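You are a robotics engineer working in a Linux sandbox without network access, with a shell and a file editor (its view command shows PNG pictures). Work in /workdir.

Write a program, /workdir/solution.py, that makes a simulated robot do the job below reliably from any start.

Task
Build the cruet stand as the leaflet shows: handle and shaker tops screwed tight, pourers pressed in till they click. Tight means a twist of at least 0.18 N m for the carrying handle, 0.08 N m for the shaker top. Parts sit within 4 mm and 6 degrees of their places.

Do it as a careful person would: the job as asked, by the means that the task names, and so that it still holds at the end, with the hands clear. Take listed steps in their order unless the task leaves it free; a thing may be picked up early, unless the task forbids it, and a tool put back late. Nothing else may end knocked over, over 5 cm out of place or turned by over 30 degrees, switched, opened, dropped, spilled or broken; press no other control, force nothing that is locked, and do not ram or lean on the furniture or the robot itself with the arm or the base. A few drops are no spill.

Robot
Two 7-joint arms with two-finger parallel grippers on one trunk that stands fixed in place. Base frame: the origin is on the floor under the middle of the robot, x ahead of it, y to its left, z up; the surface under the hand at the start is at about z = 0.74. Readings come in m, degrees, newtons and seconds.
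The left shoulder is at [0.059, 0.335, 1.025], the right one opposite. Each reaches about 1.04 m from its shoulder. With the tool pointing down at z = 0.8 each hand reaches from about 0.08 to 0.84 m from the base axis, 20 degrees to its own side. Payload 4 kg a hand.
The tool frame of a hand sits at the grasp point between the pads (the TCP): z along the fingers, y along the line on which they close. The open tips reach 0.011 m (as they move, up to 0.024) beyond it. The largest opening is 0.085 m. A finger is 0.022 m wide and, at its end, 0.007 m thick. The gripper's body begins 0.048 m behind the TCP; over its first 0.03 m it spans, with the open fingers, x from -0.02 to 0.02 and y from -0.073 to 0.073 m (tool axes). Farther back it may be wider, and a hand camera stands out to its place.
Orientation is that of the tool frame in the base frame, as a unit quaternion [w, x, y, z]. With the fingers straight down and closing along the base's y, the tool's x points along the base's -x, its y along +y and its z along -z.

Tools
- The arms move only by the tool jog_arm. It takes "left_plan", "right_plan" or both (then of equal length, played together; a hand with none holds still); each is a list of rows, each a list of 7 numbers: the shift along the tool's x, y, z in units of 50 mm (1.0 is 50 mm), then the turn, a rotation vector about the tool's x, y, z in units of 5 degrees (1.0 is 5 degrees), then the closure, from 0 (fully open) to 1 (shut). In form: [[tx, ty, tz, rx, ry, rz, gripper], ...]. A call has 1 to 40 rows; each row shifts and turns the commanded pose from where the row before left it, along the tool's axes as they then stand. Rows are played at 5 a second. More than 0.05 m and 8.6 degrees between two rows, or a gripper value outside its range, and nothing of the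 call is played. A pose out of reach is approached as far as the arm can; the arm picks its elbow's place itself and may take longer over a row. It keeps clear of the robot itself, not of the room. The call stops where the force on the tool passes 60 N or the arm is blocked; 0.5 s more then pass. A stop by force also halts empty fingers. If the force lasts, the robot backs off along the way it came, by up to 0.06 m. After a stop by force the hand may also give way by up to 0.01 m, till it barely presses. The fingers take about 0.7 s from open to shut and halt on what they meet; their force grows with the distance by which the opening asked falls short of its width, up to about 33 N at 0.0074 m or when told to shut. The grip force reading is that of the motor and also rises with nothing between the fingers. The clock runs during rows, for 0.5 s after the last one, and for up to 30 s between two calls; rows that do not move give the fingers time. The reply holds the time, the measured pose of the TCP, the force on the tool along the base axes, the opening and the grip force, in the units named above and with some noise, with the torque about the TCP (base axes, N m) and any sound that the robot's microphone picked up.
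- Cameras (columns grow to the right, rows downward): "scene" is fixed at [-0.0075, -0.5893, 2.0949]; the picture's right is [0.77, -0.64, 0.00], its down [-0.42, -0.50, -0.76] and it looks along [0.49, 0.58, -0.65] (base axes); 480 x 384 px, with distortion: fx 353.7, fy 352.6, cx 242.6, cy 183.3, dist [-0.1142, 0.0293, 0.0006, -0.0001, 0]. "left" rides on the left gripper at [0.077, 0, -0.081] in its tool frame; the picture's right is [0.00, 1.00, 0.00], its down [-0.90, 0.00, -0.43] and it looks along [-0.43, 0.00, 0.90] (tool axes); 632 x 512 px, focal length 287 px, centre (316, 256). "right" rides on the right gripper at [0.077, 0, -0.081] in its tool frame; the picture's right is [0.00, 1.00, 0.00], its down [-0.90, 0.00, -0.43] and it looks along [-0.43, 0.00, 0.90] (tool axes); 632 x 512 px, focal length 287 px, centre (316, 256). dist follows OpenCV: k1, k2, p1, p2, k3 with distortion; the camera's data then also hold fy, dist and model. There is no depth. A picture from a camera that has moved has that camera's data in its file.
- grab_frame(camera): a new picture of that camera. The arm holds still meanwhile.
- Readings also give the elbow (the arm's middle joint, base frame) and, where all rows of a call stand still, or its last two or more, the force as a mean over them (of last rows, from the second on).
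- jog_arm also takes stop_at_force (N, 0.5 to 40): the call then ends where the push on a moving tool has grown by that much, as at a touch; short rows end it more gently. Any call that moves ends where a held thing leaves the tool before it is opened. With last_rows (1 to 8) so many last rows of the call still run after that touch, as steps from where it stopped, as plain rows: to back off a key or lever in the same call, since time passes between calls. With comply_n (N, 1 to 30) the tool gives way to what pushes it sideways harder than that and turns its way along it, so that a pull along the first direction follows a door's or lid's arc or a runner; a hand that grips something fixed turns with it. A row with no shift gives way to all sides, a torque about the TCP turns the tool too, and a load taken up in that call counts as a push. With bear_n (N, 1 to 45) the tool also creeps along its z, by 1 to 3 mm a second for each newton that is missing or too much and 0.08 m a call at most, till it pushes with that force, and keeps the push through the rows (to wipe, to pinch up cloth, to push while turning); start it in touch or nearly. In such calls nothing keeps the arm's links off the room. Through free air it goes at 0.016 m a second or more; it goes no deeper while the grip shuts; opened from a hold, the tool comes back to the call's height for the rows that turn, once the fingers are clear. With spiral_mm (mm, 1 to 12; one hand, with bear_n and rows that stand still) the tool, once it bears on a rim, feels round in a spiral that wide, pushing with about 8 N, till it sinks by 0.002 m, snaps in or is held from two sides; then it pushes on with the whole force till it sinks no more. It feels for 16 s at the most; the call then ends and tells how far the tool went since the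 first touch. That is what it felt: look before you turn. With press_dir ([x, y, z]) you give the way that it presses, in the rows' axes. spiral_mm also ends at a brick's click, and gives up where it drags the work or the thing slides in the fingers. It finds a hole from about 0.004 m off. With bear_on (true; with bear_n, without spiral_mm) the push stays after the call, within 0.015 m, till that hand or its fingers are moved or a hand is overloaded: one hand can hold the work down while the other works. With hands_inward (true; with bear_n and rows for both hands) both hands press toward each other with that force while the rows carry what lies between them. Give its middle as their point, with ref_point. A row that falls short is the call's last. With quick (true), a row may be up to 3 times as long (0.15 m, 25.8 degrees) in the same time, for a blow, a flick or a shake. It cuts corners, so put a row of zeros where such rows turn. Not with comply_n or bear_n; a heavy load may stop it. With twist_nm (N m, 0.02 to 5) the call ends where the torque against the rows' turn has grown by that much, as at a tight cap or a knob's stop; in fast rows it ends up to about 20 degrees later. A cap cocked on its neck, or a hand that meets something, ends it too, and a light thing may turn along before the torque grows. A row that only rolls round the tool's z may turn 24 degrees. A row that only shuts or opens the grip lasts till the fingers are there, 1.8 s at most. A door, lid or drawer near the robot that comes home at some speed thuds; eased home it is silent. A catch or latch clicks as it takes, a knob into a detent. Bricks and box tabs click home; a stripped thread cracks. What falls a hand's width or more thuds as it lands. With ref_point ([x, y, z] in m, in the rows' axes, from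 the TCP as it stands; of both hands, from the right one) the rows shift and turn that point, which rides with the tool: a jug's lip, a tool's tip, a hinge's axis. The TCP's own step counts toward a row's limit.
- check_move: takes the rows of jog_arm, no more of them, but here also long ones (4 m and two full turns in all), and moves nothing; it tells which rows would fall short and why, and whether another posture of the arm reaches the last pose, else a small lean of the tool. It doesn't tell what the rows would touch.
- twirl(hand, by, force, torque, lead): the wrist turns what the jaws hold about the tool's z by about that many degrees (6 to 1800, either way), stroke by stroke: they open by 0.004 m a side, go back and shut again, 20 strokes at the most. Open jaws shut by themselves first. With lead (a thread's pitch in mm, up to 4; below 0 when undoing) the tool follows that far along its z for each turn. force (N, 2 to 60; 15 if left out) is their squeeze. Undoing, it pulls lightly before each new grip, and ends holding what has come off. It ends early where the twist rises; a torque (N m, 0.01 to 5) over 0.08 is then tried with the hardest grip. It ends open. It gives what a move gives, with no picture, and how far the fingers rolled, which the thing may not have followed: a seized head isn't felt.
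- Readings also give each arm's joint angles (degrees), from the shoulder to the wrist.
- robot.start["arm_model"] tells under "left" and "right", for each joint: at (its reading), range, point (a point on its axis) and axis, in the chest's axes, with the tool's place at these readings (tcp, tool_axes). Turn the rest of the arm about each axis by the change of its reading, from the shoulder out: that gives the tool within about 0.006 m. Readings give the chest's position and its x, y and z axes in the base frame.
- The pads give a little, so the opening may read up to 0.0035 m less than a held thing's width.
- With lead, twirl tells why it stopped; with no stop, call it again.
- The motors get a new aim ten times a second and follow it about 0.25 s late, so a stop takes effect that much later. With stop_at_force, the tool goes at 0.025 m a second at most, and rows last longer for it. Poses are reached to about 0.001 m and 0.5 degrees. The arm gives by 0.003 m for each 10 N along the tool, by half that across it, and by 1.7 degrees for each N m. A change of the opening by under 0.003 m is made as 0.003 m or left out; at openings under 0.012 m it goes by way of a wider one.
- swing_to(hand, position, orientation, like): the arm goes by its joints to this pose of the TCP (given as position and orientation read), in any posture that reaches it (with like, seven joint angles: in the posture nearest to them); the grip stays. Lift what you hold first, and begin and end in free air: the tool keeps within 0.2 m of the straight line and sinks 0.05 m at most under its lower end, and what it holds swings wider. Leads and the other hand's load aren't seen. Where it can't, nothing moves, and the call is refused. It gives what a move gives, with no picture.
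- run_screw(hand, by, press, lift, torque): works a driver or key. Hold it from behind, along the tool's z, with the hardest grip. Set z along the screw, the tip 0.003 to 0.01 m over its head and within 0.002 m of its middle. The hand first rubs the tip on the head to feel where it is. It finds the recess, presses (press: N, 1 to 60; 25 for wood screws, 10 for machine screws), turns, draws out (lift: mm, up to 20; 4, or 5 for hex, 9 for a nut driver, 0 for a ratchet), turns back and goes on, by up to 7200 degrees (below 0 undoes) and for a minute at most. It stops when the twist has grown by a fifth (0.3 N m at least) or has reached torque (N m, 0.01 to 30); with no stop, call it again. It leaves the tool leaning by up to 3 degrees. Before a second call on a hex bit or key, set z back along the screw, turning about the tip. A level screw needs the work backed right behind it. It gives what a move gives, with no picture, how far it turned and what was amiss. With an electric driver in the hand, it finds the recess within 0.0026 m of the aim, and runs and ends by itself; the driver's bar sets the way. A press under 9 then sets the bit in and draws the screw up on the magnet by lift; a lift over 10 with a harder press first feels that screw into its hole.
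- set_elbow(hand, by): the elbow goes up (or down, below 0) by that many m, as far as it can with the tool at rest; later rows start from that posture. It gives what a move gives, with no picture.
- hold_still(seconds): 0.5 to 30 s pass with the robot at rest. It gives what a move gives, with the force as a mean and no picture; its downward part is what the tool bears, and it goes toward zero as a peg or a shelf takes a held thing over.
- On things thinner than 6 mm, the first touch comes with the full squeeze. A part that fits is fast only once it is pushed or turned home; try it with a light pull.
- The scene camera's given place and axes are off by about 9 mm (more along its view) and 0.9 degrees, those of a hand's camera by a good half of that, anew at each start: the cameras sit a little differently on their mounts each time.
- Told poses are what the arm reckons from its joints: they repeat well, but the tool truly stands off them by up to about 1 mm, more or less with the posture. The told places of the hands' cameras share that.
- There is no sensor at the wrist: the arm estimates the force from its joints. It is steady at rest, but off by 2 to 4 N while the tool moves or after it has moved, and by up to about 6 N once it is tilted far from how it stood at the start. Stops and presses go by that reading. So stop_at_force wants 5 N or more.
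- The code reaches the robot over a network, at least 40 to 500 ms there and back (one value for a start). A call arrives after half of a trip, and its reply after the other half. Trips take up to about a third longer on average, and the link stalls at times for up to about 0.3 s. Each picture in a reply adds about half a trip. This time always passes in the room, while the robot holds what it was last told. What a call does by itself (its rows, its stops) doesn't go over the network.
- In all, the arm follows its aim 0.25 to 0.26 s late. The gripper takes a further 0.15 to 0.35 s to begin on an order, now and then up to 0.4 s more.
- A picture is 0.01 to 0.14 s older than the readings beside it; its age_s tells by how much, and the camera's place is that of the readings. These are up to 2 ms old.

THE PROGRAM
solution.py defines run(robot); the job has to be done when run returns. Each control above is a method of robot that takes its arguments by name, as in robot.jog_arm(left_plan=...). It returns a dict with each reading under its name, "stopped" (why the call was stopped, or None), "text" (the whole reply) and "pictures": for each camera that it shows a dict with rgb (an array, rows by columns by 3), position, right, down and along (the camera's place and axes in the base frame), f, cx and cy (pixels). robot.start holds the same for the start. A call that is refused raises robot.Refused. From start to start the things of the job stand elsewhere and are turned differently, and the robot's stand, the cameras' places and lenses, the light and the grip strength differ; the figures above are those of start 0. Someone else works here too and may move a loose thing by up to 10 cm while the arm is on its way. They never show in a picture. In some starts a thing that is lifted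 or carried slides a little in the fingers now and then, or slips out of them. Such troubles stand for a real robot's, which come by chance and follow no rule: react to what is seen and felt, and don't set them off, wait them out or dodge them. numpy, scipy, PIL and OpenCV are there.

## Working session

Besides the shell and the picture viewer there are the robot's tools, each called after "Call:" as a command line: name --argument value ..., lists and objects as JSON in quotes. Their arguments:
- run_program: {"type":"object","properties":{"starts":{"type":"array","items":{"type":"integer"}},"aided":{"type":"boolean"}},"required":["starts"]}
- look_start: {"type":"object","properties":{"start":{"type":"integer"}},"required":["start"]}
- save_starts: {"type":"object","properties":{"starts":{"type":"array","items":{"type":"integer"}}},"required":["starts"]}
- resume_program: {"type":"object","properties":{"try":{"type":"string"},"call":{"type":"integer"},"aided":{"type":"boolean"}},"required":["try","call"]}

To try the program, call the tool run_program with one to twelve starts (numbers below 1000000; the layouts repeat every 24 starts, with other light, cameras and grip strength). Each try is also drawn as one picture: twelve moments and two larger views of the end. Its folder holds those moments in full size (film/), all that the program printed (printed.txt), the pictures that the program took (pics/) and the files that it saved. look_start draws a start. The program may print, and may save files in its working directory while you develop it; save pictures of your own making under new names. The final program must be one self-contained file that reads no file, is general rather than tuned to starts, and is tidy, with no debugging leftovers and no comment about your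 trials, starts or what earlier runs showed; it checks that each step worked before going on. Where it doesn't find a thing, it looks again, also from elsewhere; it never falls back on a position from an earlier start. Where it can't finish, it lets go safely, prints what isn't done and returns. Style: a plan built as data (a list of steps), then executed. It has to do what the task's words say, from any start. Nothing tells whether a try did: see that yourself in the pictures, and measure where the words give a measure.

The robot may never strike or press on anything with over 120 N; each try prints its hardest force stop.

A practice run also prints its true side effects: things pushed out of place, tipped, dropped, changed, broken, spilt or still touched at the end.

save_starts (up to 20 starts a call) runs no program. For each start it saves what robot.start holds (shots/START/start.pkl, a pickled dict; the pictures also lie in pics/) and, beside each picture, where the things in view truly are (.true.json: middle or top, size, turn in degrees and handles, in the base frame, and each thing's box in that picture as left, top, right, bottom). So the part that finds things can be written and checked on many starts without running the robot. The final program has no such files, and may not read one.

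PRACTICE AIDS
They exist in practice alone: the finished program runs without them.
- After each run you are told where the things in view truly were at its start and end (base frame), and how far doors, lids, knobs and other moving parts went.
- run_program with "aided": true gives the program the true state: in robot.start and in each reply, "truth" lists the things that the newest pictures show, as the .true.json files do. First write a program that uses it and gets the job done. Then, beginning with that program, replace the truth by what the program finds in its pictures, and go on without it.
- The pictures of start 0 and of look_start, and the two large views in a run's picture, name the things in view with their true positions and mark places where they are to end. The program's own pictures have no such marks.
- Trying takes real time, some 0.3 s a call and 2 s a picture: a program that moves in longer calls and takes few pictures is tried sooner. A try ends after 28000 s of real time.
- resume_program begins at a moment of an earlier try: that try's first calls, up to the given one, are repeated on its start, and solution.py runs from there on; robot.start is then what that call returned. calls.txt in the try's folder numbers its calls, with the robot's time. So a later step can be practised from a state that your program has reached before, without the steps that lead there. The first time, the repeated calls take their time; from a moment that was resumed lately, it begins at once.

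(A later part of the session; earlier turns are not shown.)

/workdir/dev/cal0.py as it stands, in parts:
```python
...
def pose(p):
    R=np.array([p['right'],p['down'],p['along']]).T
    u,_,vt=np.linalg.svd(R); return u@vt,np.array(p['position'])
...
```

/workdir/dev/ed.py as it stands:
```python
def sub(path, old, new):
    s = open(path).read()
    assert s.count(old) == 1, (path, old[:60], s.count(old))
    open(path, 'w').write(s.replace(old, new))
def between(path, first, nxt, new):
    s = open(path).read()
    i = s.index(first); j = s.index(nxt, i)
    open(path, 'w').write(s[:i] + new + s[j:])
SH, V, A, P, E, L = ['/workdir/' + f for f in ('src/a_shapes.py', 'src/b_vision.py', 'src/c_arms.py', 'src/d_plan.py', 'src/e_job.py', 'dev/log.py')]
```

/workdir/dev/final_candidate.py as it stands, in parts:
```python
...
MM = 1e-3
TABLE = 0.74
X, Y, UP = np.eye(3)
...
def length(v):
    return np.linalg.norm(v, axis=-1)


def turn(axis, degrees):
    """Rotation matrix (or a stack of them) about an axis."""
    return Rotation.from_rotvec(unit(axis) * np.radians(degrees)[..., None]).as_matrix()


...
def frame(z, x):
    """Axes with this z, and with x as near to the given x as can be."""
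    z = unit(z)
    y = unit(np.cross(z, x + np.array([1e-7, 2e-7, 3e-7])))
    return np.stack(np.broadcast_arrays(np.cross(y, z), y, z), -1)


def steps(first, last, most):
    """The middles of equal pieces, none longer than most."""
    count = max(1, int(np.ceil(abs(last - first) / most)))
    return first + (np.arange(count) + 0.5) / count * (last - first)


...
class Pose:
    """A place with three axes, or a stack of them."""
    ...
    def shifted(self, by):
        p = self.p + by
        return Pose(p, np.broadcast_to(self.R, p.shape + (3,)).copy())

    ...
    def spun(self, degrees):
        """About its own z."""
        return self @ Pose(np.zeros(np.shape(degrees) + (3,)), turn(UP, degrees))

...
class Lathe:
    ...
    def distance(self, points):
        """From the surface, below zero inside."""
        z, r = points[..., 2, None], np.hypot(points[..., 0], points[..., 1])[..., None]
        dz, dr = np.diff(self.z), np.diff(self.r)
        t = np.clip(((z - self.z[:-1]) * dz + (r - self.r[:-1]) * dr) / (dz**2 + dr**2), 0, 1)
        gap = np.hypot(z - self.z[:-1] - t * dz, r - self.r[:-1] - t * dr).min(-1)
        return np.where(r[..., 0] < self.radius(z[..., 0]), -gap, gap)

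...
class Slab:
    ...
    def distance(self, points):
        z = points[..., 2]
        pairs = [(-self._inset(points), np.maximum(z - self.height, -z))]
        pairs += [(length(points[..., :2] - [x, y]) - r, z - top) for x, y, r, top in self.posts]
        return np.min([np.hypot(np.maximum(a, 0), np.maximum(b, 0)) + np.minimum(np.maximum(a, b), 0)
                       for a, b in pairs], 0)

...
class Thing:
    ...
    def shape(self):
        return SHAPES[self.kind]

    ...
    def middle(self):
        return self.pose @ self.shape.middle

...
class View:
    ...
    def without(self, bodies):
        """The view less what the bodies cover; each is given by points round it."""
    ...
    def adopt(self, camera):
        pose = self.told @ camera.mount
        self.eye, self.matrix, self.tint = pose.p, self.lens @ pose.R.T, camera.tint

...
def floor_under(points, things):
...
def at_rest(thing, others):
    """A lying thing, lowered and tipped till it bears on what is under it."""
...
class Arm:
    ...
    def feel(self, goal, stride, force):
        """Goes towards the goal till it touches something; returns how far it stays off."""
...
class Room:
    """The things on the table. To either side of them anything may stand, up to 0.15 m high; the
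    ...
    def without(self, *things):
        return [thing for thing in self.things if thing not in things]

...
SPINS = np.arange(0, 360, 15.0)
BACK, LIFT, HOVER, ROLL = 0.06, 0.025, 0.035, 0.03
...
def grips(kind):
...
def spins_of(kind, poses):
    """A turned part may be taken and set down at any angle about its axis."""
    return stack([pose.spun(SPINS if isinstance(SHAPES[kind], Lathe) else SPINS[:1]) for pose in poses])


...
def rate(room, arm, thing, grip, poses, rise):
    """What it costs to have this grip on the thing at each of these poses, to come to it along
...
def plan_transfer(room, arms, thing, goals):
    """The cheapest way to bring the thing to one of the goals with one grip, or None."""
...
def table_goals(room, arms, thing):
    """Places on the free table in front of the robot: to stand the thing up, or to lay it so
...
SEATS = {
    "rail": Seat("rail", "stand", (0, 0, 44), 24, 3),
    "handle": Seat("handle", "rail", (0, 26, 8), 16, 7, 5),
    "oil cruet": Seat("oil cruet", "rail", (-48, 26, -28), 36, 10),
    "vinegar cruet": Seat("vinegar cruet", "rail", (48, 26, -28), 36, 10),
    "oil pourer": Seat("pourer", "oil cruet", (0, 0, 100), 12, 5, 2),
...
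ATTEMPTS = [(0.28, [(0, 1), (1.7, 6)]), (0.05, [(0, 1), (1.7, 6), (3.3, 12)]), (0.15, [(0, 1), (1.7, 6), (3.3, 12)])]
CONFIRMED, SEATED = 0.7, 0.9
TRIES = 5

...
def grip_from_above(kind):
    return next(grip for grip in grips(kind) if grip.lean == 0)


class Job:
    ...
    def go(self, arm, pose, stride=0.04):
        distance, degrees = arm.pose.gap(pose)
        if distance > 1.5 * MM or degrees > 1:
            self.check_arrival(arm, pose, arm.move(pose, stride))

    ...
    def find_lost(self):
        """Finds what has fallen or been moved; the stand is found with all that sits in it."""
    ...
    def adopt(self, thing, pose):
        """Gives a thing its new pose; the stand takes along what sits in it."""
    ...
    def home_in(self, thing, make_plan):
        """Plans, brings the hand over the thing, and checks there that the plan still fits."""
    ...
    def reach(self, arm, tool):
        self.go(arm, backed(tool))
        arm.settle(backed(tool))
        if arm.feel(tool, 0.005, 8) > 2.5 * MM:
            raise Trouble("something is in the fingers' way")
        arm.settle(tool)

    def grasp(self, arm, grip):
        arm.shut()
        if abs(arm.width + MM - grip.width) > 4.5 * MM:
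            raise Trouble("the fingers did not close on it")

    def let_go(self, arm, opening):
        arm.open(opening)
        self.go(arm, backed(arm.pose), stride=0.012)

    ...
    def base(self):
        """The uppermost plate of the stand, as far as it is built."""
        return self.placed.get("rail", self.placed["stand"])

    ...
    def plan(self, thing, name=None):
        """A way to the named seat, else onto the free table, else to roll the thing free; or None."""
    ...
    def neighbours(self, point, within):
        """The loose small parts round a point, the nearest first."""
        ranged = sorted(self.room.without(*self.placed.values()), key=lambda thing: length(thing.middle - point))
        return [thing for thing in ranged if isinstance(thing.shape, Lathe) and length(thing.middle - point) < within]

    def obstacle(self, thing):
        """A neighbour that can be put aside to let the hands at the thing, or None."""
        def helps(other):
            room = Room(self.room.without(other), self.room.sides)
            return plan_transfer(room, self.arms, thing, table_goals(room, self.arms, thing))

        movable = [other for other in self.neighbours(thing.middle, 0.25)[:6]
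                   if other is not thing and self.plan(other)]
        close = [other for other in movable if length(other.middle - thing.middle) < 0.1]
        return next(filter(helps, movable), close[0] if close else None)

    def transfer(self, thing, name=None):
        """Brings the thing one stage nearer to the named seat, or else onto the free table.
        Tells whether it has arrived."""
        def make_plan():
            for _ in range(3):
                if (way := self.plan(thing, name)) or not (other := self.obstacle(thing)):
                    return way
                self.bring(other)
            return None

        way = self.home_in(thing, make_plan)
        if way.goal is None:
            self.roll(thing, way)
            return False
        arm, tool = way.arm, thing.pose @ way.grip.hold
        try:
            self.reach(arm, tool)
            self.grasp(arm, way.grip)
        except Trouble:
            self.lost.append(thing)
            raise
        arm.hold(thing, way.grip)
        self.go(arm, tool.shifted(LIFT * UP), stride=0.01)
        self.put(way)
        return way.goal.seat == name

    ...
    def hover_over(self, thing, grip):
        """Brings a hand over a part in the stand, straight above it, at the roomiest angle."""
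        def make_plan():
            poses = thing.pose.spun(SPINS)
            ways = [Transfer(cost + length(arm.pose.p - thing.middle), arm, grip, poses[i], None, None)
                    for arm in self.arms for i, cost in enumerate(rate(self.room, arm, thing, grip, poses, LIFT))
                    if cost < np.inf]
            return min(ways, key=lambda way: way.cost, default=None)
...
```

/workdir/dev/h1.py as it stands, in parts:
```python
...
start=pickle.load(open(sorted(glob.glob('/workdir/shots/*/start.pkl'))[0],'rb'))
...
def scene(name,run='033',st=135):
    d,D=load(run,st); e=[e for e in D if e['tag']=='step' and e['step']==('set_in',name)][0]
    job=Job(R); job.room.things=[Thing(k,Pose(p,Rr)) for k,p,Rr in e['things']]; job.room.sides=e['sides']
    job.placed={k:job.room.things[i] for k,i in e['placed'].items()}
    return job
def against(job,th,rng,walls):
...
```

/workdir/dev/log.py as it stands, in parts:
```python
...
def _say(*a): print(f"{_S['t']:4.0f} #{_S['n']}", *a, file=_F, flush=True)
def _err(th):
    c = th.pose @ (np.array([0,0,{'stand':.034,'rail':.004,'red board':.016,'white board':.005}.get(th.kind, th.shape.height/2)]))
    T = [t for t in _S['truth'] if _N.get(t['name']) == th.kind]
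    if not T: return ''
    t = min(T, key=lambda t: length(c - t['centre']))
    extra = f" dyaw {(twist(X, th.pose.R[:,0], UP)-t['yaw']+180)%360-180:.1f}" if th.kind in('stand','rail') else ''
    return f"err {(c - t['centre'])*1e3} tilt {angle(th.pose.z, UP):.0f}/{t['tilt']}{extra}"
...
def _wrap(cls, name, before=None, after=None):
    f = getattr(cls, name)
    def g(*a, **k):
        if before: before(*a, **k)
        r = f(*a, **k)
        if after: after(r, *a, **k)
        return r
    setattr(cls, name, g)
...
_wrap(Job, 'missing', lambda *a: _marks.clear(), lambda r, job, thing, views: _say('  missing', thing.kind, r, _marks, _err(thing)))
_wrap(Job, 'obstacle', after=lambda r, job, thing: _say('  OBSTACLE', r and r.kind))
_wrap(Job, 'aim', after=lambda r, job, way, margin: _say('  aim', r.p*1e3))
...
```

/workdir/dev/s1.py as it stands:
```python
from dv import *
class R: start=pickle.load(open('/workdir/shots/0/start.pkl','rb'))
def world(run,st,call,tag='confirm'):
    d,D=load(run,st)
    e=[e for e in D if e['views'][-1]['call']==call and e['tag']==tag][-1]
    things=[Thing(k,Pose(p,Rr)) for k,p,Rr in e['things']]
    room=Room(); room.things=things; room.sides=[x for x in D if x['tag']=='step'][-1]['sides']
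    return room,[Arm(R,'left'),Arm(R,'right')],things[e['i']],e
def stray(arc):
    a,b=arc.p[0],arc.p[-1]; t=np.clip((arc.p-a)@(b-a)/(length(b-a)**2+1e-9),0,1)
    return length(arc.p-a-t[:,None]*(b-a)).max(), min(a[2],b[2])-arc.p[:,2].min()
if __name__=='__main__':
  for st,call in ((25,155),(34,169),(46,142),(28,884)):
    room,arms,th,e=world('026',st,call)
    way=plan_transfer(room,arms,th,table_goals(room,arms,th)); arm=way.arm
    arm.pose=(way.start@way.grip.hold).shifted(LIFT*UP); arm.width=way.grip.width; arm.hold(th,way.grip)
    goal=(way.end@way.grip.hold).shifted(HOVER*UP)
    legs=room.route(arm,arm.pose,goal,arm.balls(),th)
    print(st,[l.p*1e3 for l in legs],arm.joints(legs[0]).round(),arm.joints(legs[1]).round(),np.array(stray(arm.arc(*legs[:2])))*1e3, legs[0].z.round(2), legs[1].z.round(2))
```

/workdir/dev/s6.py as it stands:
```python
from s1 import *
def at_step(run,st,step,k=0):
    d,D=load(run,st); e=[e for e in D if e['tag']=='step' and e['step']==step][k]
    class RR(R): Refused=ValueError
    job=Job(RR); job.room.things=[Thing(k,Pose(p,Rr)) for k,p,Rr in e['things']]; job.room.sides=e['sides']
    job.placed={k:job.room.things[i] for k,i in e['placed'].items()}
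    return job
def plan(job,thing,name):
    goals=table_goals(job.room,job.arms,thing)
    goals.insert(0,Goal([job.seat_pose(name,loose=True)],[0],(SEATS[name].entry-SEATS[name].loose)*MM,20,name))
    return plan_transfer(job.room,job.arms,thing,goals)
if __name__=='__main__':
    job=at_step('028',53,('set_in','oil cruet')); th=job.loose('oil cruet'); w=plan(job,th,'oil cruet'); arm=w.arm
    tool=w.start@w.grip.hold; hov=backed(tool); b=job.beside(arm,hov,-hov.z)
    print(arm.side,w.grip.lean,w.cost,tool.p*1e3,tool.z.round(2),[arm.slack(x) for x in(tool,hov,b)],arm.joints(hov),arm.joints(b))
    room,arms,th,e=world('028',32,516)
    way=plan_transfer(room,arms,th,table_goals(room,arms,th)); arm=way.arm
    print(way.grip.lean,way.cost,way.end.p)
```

```bash
cd /workdir/dev && cp -r ../src /workdir/dev/src_034 && python3 - <<'EOF'
from ed import *
between(E,'''    def obstacle(self, thing):''','''        way = self.home_in(thing, make_plan)
        if way.goal is None:''','''    def can_get(self, thing, things):
        """Whether a hand could take the thing from among these things."""
        room = Room(things, self.room.sides)
        return plan_transfer(room, self.arms, thing, table_goals(room, self.arms, thing)) is not None

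    def clearing_shift(self, thing):
        """A shift of the stand that frees a thing beside it, or else helps most; or None."""
        built, stand = list(self.placed.values()), self.placed.get("stand")
        if not built or stand.distance(thing.middle) > 0.1:
            return None
        loose, rim = Room(self.room.without(*built)), np.c_[stand.shape.skirt[:, :3], 0 * stand.shape.skirt[:, 0]]
        shifts = [shift for shift in sorted(STAND_SPOTS - stand.pose.p, key=length) if length(shift) > 0.02]
        gaps = [loose.gaps(stand.pose.shifted(np.outer(steps(0, 1.1, 0.1), shift) + 0.01 * UP), rim, None)[:, 1:]
                for shift in [np.zeros(3)] + shifts]
        shifts = [shift for shift, gap in zip(shifts, gaps[1:]) if (gap > np.minimum(gaps[0], 0.006) - MM).all()]
        for shift in shifts:
            if self.can_get(thing, loose.things + [Thing(part.kind, part.pose.shifted(shift)) for part in built]):
                return shift
        best = max([np.zeros(3)] + shifts, key=lambda shift: stand.distance(thing.middle - shift))
        return best if best.any() else None

    def shift_stand(self, shift):
        """Carries the stand just over the table by its handle, or drags it while it has none."""
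        part = self.placed.get("handle", self.base())
        grip, lift = grip_from_above(part.kind), 0.01 * (part.kind == "handle") * UP
        arm = self.hover_over(part, grip)
        tool = part.pose @ grip.hold
        self.lost.append(part)
        self.reach(arm, tool)
        self.grasp(arm, grip)
        for by in (lift, lift + shift):
            self.go(arm, tool.shifted(by), stride=0.005)
        arm.feel(tool.shifted(shift), 0.002, 8)
        self.let_go(arm, grip.opening)
        self.adopt(self.base(), self.base().pose.shifted(shift))
        self.find_lost()

    def make_room(self, thing):
        """Moves a neighbour, or the stand, that keeps the hands from the thing; tells whether it did."""
        movable = [other for other in self.neighbours(thing.middle, 0.25)[:6]
                   if other is not thing and self.plan(other)]
        culprit = next((other for other in movable if self.can_get(thing, self.room.without(other))), None)
        if culprit:
            self.bring(culprit)
        elif (shift := self.clearing_shift(thing)) is not None:
            self.shift_stand(shift)
        elif movable and length(movable[0].middle - thing.middle) < 0.1:
            self.bring(movable[0])
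        else:
            return False
        return True

    def transfer(self, thing, name=None):
        """Brings the thing one stage nearer to the named seat, or else onto the free table.
        Tells whether it has arrived."""
        def make_plan():
            for _ in range(3):
                if (way := self.plan(thing, name)) or not self.make_room(thing):
                    return way
            return self.plan(thing, name)

''')
sub(E,"            poses = thing.pose.spun(SPINS)\n","            poses = spins_of(thing.kind, [thing.pose])\n")
sub(E,"CONFIRMED, SEATED = 0.7, 0.9\n","STAND_SPOTS = np.array(list(product((0.46, 0.42, 0.38, 0.35), (0, -0.05, 0.05, -0.1, 0.1), [TABLE])))\nCONFIRMED, SEATED = 0.7, 0.9\n")
sub(L,"_wrap(Job, 'obstacle', after=lambda r, job, thing: _say('  OBSTACLE', r and r.kind))","_wrap(Job, 'make_room', lambda job, thing: _say('  OBSTACLE', thing.kind), lambda r, job, thing: _say('  made room', r))\n_wrap(Job, 'shift_stand', lambda job, shift: _say('  SHIFT', shift*1e3), lambda r, job, shift: _say('  shifted', job.base().pose.p*1e3, _err(job.base())))")
EOF
cat > h2.py <<'EOF'
from h1 import *
def solve(job,th,name):
    hist=''
    def shift_stand(s):
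        nonlocal hist
        part=job.placed.get('handle',job.base()); grip=grip_from_above(part.kind)
        c=min(rate(job.room,a,part,grip,spins_of(part.kind,[part.pose]),LIFT).min() for a in job.arms)
        hist+=('S' if c<np.inf else '!')+f'({s[0]*100:.0f},{s[1]*100:.0f})'; job.adopt(job.base(),job.base().pose.shifted(s))
    def bring(o,name=None):
        nonlocal hist
        hist+='N'
        for _ in range(5):
            w=job.plan(o)
            if not w: return
            if w.goal: o.pose=w.end; return
            o.pose=o.pose.shifted(w.end.p-w.start.p)
    job.shift_stand,job.bring=shift_stand,bring
    for _ in range(8):
        way=job.plan(th,name)
        if way is None:
            if not job.make_room(th): return hist+'X'
        elif way.goal is None: th.pose=th.pose.shifted(way.end.p-way.start.p); hist+='r'
        else: return hist+('G' if way.grip.opening-way.grip.width>7*MM else 'g')
    return hist+'X'
if __name__=='__main__':
  rng=np.random.default_rng(int(sys.argv[1])); N=int(sys.argv[2])
  for name in sys.argv[3:]:
    res=[]; t0=time.time()
    for k in range(N):
        job=scene(name,st=[135,137,133,120][k%4]); kind=SEATS[name].kind
        th=[t for t in job.room.without(*job.placed.values()) if t.kind==kind][0]
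        side=against(job,th,rng,[job.placed['stand']])
        if side is not None: res.append(f'{side}{solve(job,th,name)}')
    print(name,sum(r[-1] not in 'gG' for r in res),'/',len(res),round(time.time()-t0),' '.join(sorted(res)),flush=True)
EOF
time (OMP_NUM_THREADS=1 python3 h2.py 0 16 handle "vinegar cruet" "vinegar pourer" & OMP_NUM_THREADS=1 python3 h2.py 1 16 "pepper shaker" "pepper top" "toothpick pot"; wait)
```

```text
handle 0 / 16 40 1G 1G 1G 1S(0,5)G 2G 2G 2G 2G 2G 2G 2g 3G 3G 3S(-4,-0)G 3S(-4,-0)G 3S(-4,-0)G
pepper shaker 0 / 16 56 0S(4,-0)G 0S(4,0)G 0S(4,0)rG 1S(-0,5)G 1S(-0,5)G 1S(-4,5)G 1S(0,5)G 1S(4,0)G 1rG 2S(-3,-0)G 2rG 3S(-4,-5)G 3S(4,-0)G 3S(4,0)G 3rG 3rrG
vinegar cruet 0 / 16 19 0G 0G 0rG 1G 1G 1rG 1rG 1rG 2G 2G 2G 2rG 2rG 3G 3rG 3rG
pepper top 0 / 16 27 0S(4,-0)G 0S(4,0)G 1S(-0,5)G 1S(-0,5)G 1S(-4,0)G 1S(-4,0)G 1S(0,5)G 1S(0,5)G 2S(-3,-0)G 2S(-3,-0)G 2S(-4,0)G 2S(-4,0)G 3S(-0,-5)G 3S(-0,-5)G 3S(-4,-5)G 3S(4,-0)G
vinegar pourer 0 / 16 44 0S(4,-0)G 0S(4,-0)G 1S(-0,5)G 1S(0,5)G 1S(0,5)G 1S(0,5)G 1S(0,5)G 2S(-3,-0)G 2S(-3,-0)G 2S(-4,-0)G 2S(-4,-0)G 2S(-4,0)G 2S(-4,0)G 3S(-0,-5)G 3S(-0,-5)G 3S(-3,-0)G
toothpick pot 0 / 16 38 0S(4,-0)G 0S(4,0)G 0S(4,0)G 0S(4,0)G 0S(4,0)G 0rrG 1S(-0,5)G 1S(0,5)G 2S(-3,-0)G 2S(-3,-0)G 2S(-4,-0)G 3S(-3,-0)G 3S(-4,-5)G 3S(-4,-5)G 3S(-4,0)G 3rG
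real	2m0.817s
user	3m40.657s
sys	0m2.484s
```

```bash
cd /workdir/dev && cat > h3.py <<'EOF'
from h2 import *
rng=np.random.default_rng(int(sys.argv[1])); N=int(sys.argv[2])
for name in sys.argv[3:]:
    bad=[]; n=0; t0=time.time(); hs=collections.Counter()
    for k in range(N):
        st=[135,137,133,120,129,132][k%6]; job=scene(name,st=st); kind=SEATS[name].kind
        th=[t for t in job.room.without(*job.placed.values()) if t.kind==kind][0]; oth=job.room.without(th)
        boards=[t for t in oth if 'board' in t.kind]; mode=k%4
        if mode==0:
            if against(job,th,rng,boards) is None: continue
        else:
            for _ in range(200):
                c=np.r_[rng.uniform(.29,.56),rng.uniform(-.45,.45),.75] if mode==1 else np.r_[job.placed['stand'].pose.p[:2]+rng.uniform(-.16,.16,2),.75] if mode==2 else np.r_[rng.uniform(.5,.82),rng.uniform(job.room.sides[0]+.05,job.room.sides[1]-.05),.75]
                ax=turn(UP,rng.uniform(0,360))@X
                th.pose=Pose(c-ax*th.shape.belly[2],frame(ax,UP)); th.pose=at_rest(th,boards).pose
                if kind=='top' and k%3: th.pose=Pose(np.r_[c[:2],floor_under(c,boards)+(k%3==2)*.017],turn(X,180.*(k%3==2)))
                if th.middle[0]>.29 and (abs(th.pose.z[2])<.2 or not th.lies) and all(o.distance(th.pose@th.shape.around).min()>-.5*MM for o in oth): break
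        p,z=th.middle*1e3,th.pose.z; h=solve(job,th,name); n+=1; hs[h[-1]+('S' if 'S' in h else '')+('N' if 'N' in h else '')]+=1
        if h[-1]=='X' or '!' in h: bad.append(f'   st{st} m{mode} {p.round()} {z.round(1)} {h}')
    print(name,len(bad),'/',n,round(time.time()-t0),dict(hs)); print('\n'.join(bad),flush=True)
EOF
time (OMP_NUM_THREADS=1 python3 h3.py 0 48 handle "oil cruet" "vinegar pourer" & OMP_NUM_THREADS=1 python3 h3.py 1 48 "salt shaker" "salt top" "toothpick pot"; wait)
```

```text
salt shaker 4 / 48 61 {'G': 41, 'X': 4, 'g': 1, 'GS': 1, 'GN': 1}
   st137 m1 [524. 322. 757.] [ 0.7 -0.7 -0. ] X
   st129 m0 [631. 292. 757.] [ 1.  -0.1 -0. ] rX
   st129 m0 [ 789. -199.  757.] [ 0.2  1.  -0. ] X
   st133 m0 [706. 344. 757.] [ 1.  0. -0.] X
handle 3 / 48 67 {'G': 44, 'X': 3, 'g': 1}
   st133 m0 [791. 259. 754.] [-0.1  1.   0. ] X
   st135 m0 [743. 255. 754.] [-0.1  1.   0. ] rrX
   st137 m1 [608. 392. 754.] [-1.   0.2  0. ] X
oil cruet 3 / 48 46 {'G': 45, 'X': 1, 'XN': 2}
   st135 m0 [757. 385. 763.] [ 0.3  1.  -0. ] rX
   st135 m0 [623. 403. 763.] [-1.   0.1 -0. ] NX
   st129 m0 [801. 250. 763.] [ 0.3 -1.  -0. ] NX
salt top 19 / 48 72 {'G': 29, 'XS': 4, 'X': 12, 'XN': 3}
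   st133 m2 [512. -81. 748.] [ 0. -0. -1.] S(-7,10)X
   st132 m1 [340. 157. 748.] [ 0. -0. -1.] S(4,-10)X
   st133 m0 [ 564. -365.  755.] [ 1.  -0.1 -0. ] X
   st132 m3 [ 507. -297.  748.] [ 0. -0. -1.] X
   st135 m0 [736. 232. 755.] [ 0.3  1.  -0. ] rX
   st133 m2 [311. -38. 748.] [ 0. -0. -1.] S(-0,10)X
   st132 m1 [ 513. -394.  748.] [ 0. -0. -1.] X
   st137 m3 [797.  -8. 748.] [0. 0. 1.] X
   st133 m0 [786. 147. 755.] [ 0.2  1.  -0. ] X
   st132 m3 [ 742. -335.  757.] [ 0. -0. -1.] X
   st135 m0 [ 602. -315.  755.] [ 1.  -0.2 -0. ] NNX
   st133 m2 [ 576. -160.  757.] [ 0. -0. -1.] NNX
   st132 m1 [446. 275. 748.] [ 0. -0. -1.] X
   st132 m3 [ 597. -257.  757.] [ 0. -0. -1.] NX
   st133 m2 [526.  99. 748.] [ 0. -0. -1.] S(-7,-10)X
   st132 m1 [ 405. -340.  748.] [ 0. -0. -1.] X
   st137 m3 [802. 140. 748.] [0. 0. 1.] X
   st133 m0 [677. 341. 755.] [-1.  -0.1 -0. ] X
   st132 m3 [760. -47. 748.] [ 0. -0. -1.] X
toothpick pot 6 / 48 29 {'X': 6, 'G': 42}
   st135 m0 [ 632. -314.  754.] [-1.   0.1 -0. ] X
   st133 m0 [ 782. -236.  754.] [ 0.  1. -0.] X
   st135 m0 [ 733. -100.  754.] [-0.2  1.  -0. ] rX
   st133 m0 [707. 341. 754.] [-1.  -0.1 -0. ] X
   st135 m0 [738. 273. 754.] [-0.2  1.  -0. ] rX
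   st133 m0 [756. 345. 754.] [-1.   0.3 -0. ] X
vinegar pourer 6 / 48 76 {'XN': 3, 'G': 41, 'X': 3, 'GS': 1}
   st135 m0 [ 631. -309.  750.] [-1.   0.3 -0. ] NNNX
   st133 m0 [782. 284. 750.] [ 0.1 -1.  -0. ] X
   st135 m0 [ 632. -309.  750.] [-1.   0.2 -0. ] NNNX
   st133 m0 [779. 238. 750.] [-0.2 -1.  -0. ] X
   st120 m3 [ 766. -309.  758.] [-0.2 -1.  -0.1] NX
   st137 m3 [795. 232. 750.] [ 0.3 -0.9 -0. ] X
real	3m9.800s
user	5m43.094s
sys	0m6.067s
```

```bash
cd /workdir/dev && cat > h4.py <<'EOF'
from h2 import *
job=scene('salt top',st=132)
th=[t for t in job.room.without(*job.placed.values()) if t.kind=='top'][0]
print([(g.lean,round(g.opening*1e3),g.cost) for g in grips('top')])
for p in ([446,275],[405,-340],[513,-394],[560,0]):
  for dz in (0,1):
    th.pose=Pose(np.r_[p,757+dz]*MM,turn(X,180.))
    goals=table_goals(job.room,job.arms,th)
    print(p,dz,[len(g.poses) for g in goals],[np.round(g.costs,1) for g in goals][-1])
    for g in grips('top'):
        for a in job.arms:
            c=rate(job.room,a,th,g,spins_of('top',[th.pose]),LIFT).min()
            if c<np.inf: print('   ',g.lean,round(g.opening*1e3),a.side,round(c,1),[round(rate(job.room,a,th,g,spins_of('top',go.poses),HOVER).min(),1) for go in goals])
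EOF
python3 h4.py | head -40; python3 s6.py 2>&1 | tail -2; grep -h -A0 "way top" ../runs/0{28,29,30,31,32,33}_start*/log.txt | grep -v "a0 \|a10 \|a20 " | cut -c1-140
```

```text
[(0, 40, 0), (0, 35, 0.8), (20, 40, 0.4), (20, 35, 1.2000000000000002), (10, 40, 0.4), (10, 35, 1.2000000000000002), (10, 40, 0.4), (10, 35, 1.2000000000000002), (20, 40, 0.4), (20, 35, 1.2000000000000002), (120, 40, 1), (120, 35, 1.8), (105, 40, 1), (105, 35, 1.8), (90, 40, 1), (90, 35, 1.8), (75, 40, 1), (75, 35, 1.8), (60, 40, 1), (60, 35, 1.8), (45, 40, 1), (45, 35, 1.8), (45, 40, 1), (45, 35, 1.8), (60, 40, 1), (60, 35, 1.8), (75, 40, 1), (75, 35, 1.8), (90, 40, 1), (90, 35, 1.8), (105, 40, 1), (105, 35, 1.8), (120, 40, 1), (120, 35, 1.8), (150, 40, 1), (150, 35, 1.8), (150, 40, 1), (150, 35, 1.8)]
[446, 275] 0 [8, 8] [5.5 5.4 7.4 7.5 5.6 5.5 5.5 5.7]
    150 40 left 0.7 [np.float64(inf), np.float64(inf)]
    150 40 right 1.1 [np.float64(inf), np.float64(inf)]
    150 35 left 0.7 [np.float64(inf), np.float64(inf)]
    150 35 right 1.1 [np.float64(inf), np.float64(inf)]
    150 40 left 0.7 [np.float64(inf), np.float64(inf)]
    150 40 right 1.1 [np.float64(inf), np.float64(inf)]
    150 35 left 0.7 [np.float64(inf), np.float64(inf)]
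    150 35 right 1.1 [np.float64(inf), np.float64(inf)]
[446, 275] 1 [8, 8] [5.5 5.4 7.4 7.5 5.6 5.5 5.5 5.7]
    150 40 left 0.5 [np.float64(inf), np.float64(inf)]
    150 40 right 1.0 [np.float64(inf), np.float64(inf)]
    150 35 left 0.5 [np.float64(inf), np.float64(inf)]
    150 35 right 1.0 [np.float64(inf), np.float64(inf)]
    150 40 left 0.6 [np.float64(inf), np.float64(inf)]
    150 40 right 1.0 [np.float64(inf), np.float64(inf)]
    150 35 left 0.6 [np.float64(inf), np.float64(inf)]
    150 35 right 1.0 [np.float64(inf), np.float64(inf)]
[405, -340] 0 [8, 8] [7.5 5.4 5.4 5.5 7.6 5.5 5.5 5.7]
    150 40 left 1.1 [np.float64(inf), np.float64(inf)]
    150 40 right 0.7 [np.float64(inf), np.float64(inf)]
    150 35 left 1.1 [np.float64(inf), np.float64(inf)]
    150 35 right 0.7 [np.float64(inf), np.float64(inf)]
    150 40 left 1.1 [np.float64(inf), np.float64(inf)]
    150 40 right 0.8 [np.float64(inf), np.float64(inf)]
    150 35 left 1.1 [np.float64(inf), np.float64(inf)]
    150 35 right 0.8 [np.float64(inf), np.float64(inf)]
[405, -340] 1 [8, 8] [7.5 5.4 5.4 5.5 7.6 5.5 5.5 5.7]
    150 40 left 1.0 [np.float64(inf), np.float64(inf)]
    150 40 right 0.5 [np.float64(inf), np.float64(inf)]
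    150 35 left 1.0 [np.float64(inf), np.float64(inf)]
    150 35 right 0.5 [np.float64(inf), np.float64(inf)]
    150 40 left 1.0 [np.float64(inf), np.float64(inf)]
    150 40 right 0.7 [np.float64(inf), np.float64(inf)]
    150 35 left 1.0 [np.float64(inf), np.float64(inf)]
    150 35 right 0.7 [np.float64(inf), np.float64(inf)]
[513, -394] 0 [8, 8] [5.5 5.4 5.4 5.5 5.6 5.5 5.5 5.7]
    150 40 left 1.2 [np.float64(inf), np.float64(inf)]
    150 40 right 0.7 [np.float64(inf), np.float64(inf)]
right 0 1.1088022480436253 [ 748.5 -335.6  865.7] [ 0. -0. -1.] [np.float64(14.077028654572914), np.float64(3.7391435851403685), np.float64(2.28322948240265)] [-0.1 63.9  0.  21.7  0.  94.4  0.1] [ 4.1 64.5  0.  20.3  0.  95.2 -4.1]
60 5.564433924886529 [0.4 0.2 0.7]
--
--
--
--
--
--
--
--
--
--
--
--
--
--
--
--
--
--
--
--
1389 #744  way top right w30/40 a150 lean 30 cost 9.4 -> L [ 420.  -328.5  755. ]
--
1433 #771  way top right w30/40 a45 lean 45 cost 6.6 -> U [ 420. -240.  740.]
--
1500 #806  way top right w30/40 a150 lean 30 cost 9.3 -> L [ 420.  -328.5  755. ]
--
1541 #832  way top right w30/40 a45 lean 45 cost 6.6 -> U [ 420. -240.  740.]
--
--
--
--
--
--
--
--
--
--
--
--
--
--
--
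--
--
--
--
--
--
--
--
--
--
--
--
--
--
--
--
--
--
--
--
--
--
--
--
--
--
--
--
--
--
--
--
--
--
--
--
--
--
--
--
--
--
--
--
--
--
--
--
--
--
--
--
--
--
--
--
--
--
--
--
--
--
--
--
--
--
--
--
--
--
--
--
--
--
--
--
--
--
--
--
--
--
--
--
--
--
--
--
--
--
--
--
--
--
--
--
--
--
--
--
--
--
--
--
--
--
--
--
--
--
--
--
--
--
--
--
--
--
--
--
--
--
--
--
--
--
```

```bash
cd /workdir && md5sum solution.py dev/final_candidate.py && wc -l src/*.py solution.py && ls dev && diff -r src dev/src_034 | head -300
```

```text
db097f244a83a025c726b0d1184889e6  solution.py
db097f244a83a025c726b0d1184889e6  dev/final_candidate.py
   325 src/a_shapes.py
   448 src/b_vision.py
   174 src/c_arms.py
   270 src/d_plan.py
   659 src/e_job.py
  1835 solution.py
  3711 total
all.py
base.py
build.sh
c1.py
cal.pkl
cal0.py
cal2.pkl
data.py
dv.py
e1.py
ed.py
final_candidate.py
g1.py
g2.py
g3.py
g4.py
g5.py
g5.sh
g6.py
g7.py
g8.py
g9.py
gt.pkl
h1.py
h2.py
h3.py
h4.py
h5.py
h6.py
h7.py
kin.py
l1.py
l2.py
l3.py
lastpics.py
lib.py
lint.py
log.py
meas.py
p1.py
p2.py
p3.py
p4.py
p5.py
p6.py
plan_view.py
r1.py
resume.py
s1.py
s10.py
s11.py
s12.py
s13.py
s14.py
s15.py
s16.py
s2.py
s3.py
s4.py
s5.py
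s6.py
s7.py
s8.py
s9.py
sheet.py
show.sh
src_034
survey_solution.py
t1.py
t2.py
t3.py
t4.py
t5.py
t6.py
t7.py
t8.py
test_handle.py
test_swing.py
test_top.py
worlds.pkl
x.py
diff -r src/e_job.py dev/src_034/e_job.py
41d40
< STAND_SPOTS = np.array(list(product((0.46, 0.42, 0.38, 0.35), (0, -0.05, 0.05, -0.1, 0.1), [TABLE])))
273,308c272,276
<     def can_get(self, thing, things):
<         """Whether a hand could take the thing from among these things."""
<         room = Room(things, self.room.sides)
<         return plan_transfer(room, self.arms, thing, table_goals(room, self.arms, thing)) is not None
< 
<     def clearing_shift(self, thing):
<         """A shift of the stand that frees a thing beside it, or else helps most; or None."""
<         built, stand = list(self.placed.values()), self.placed.get("stand")
<         if not built or stand.distance(thing.middle) > 0.1:
<             return None
<         loose, rim = Room(self.room.without(*built)), np.c_[stand.shape.skirt[:, :3], 0 * stand.shape.skirt[:, 0]]
<         shifts = [shift for shift in sorted(STAND_SPOTS - stand.pose.p, key=length) if length(shift) > 0.02]
<         gaps = [loose.gaps(stand.pose.shifted(np.outer(steps(0, 1.1, 0.1), shift) + 0.01 * UP), rim, None)[:, 1:]
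<                 for shift in [np.zeros(3)] + shifts]
<         shifts = [shift for shift, gap in zip(shifts, gaps[1:]) if (gap > np.minimum(gaps[0], 0.006) - MM).all()]
<         for shift in shifts:
<             if self.can_get(thing, loose.things + [Thing(part.kind, part.pose.shifted(shift)) for part in built]):
<                 return shift
<         best = max([np.zeros(3)] + shifts, key=lambda shift: stand.distance(thing.middle - shift))
<         return best if best.any() else None
< 
<     def shift_stand(self, shift):
<         """Carries the stand just over the table by its handle, or drags it while it has none."""
<         part = self.placed.get("handle", self.base())
<         grip, lift = grip_from_above(part.kind), 0.01 * (part.kind == "handle") * UP
<         arm = self.hover_over(part, grip)
<         tool = part.pose @ grip.hold
<         self.lost.append(part)
<         self.reach(arm, tool)
<         self.grasp(arm, grip)
<         for by in (lift, lift + shift):
<             self.go(arm, tool.shifted(by), stride=0.005)
<         arm.feel(tool.shifted(shift), 0.002, 8)
<         self.let_go(arm, grip.opening)
<         self.adopt(self.base(), self.base().pose.shifted(shift))
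<         self.find_lost()
---
>     def obstacle(self, thing):
>         """A neighbour that can be put aside to let the hands at the thing, or None."""
>         def helps(other):
>             room = Room(self.room.without(other), self.room.sides)
>             return plan_transfer(room, self.arms, thing, table_goals(room, self.arms, thing))
310,311d277
<     def make_room(self, thing):
<         """Moves a neighbour, or the stand, that keeps the hands from the thing; tells whether it did."""
314,323c280,281
<         culprit = next((other for other in movable if self.can_get(thing, self.room.without(other))), None)
<         if culprit:
<             self.bring(culprit)
<         elif (shift := self.clearing_shift(thing)) is not None:
<             self.shift_stand(shift)
<         elif movable and length(movable[0].middle - thing.middle) < 0.1:
<             self.bring(movable[0])
<         else:
<             return False
<         return True
---
>         close = [other for other in movable if length(other.middle - thing.middle) < 0.1]
>         return next(filter(helps, movable), close[0] if close else None)
330c288
<                 if (way := self.plan(thing, name)) or not self.make_room(thing):
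---
>                 if (way := self.plan(thing, name)) or not (other := self.obstacle(thing)):
332c290,291
<             return self.plan(thing, name)
---
>                 self.bring(other)
>             return None
438c397
<             poses = spins_of(thing.kind, [thing.pose])
---
>             poses = thing.pose.spun(SPINS)
```

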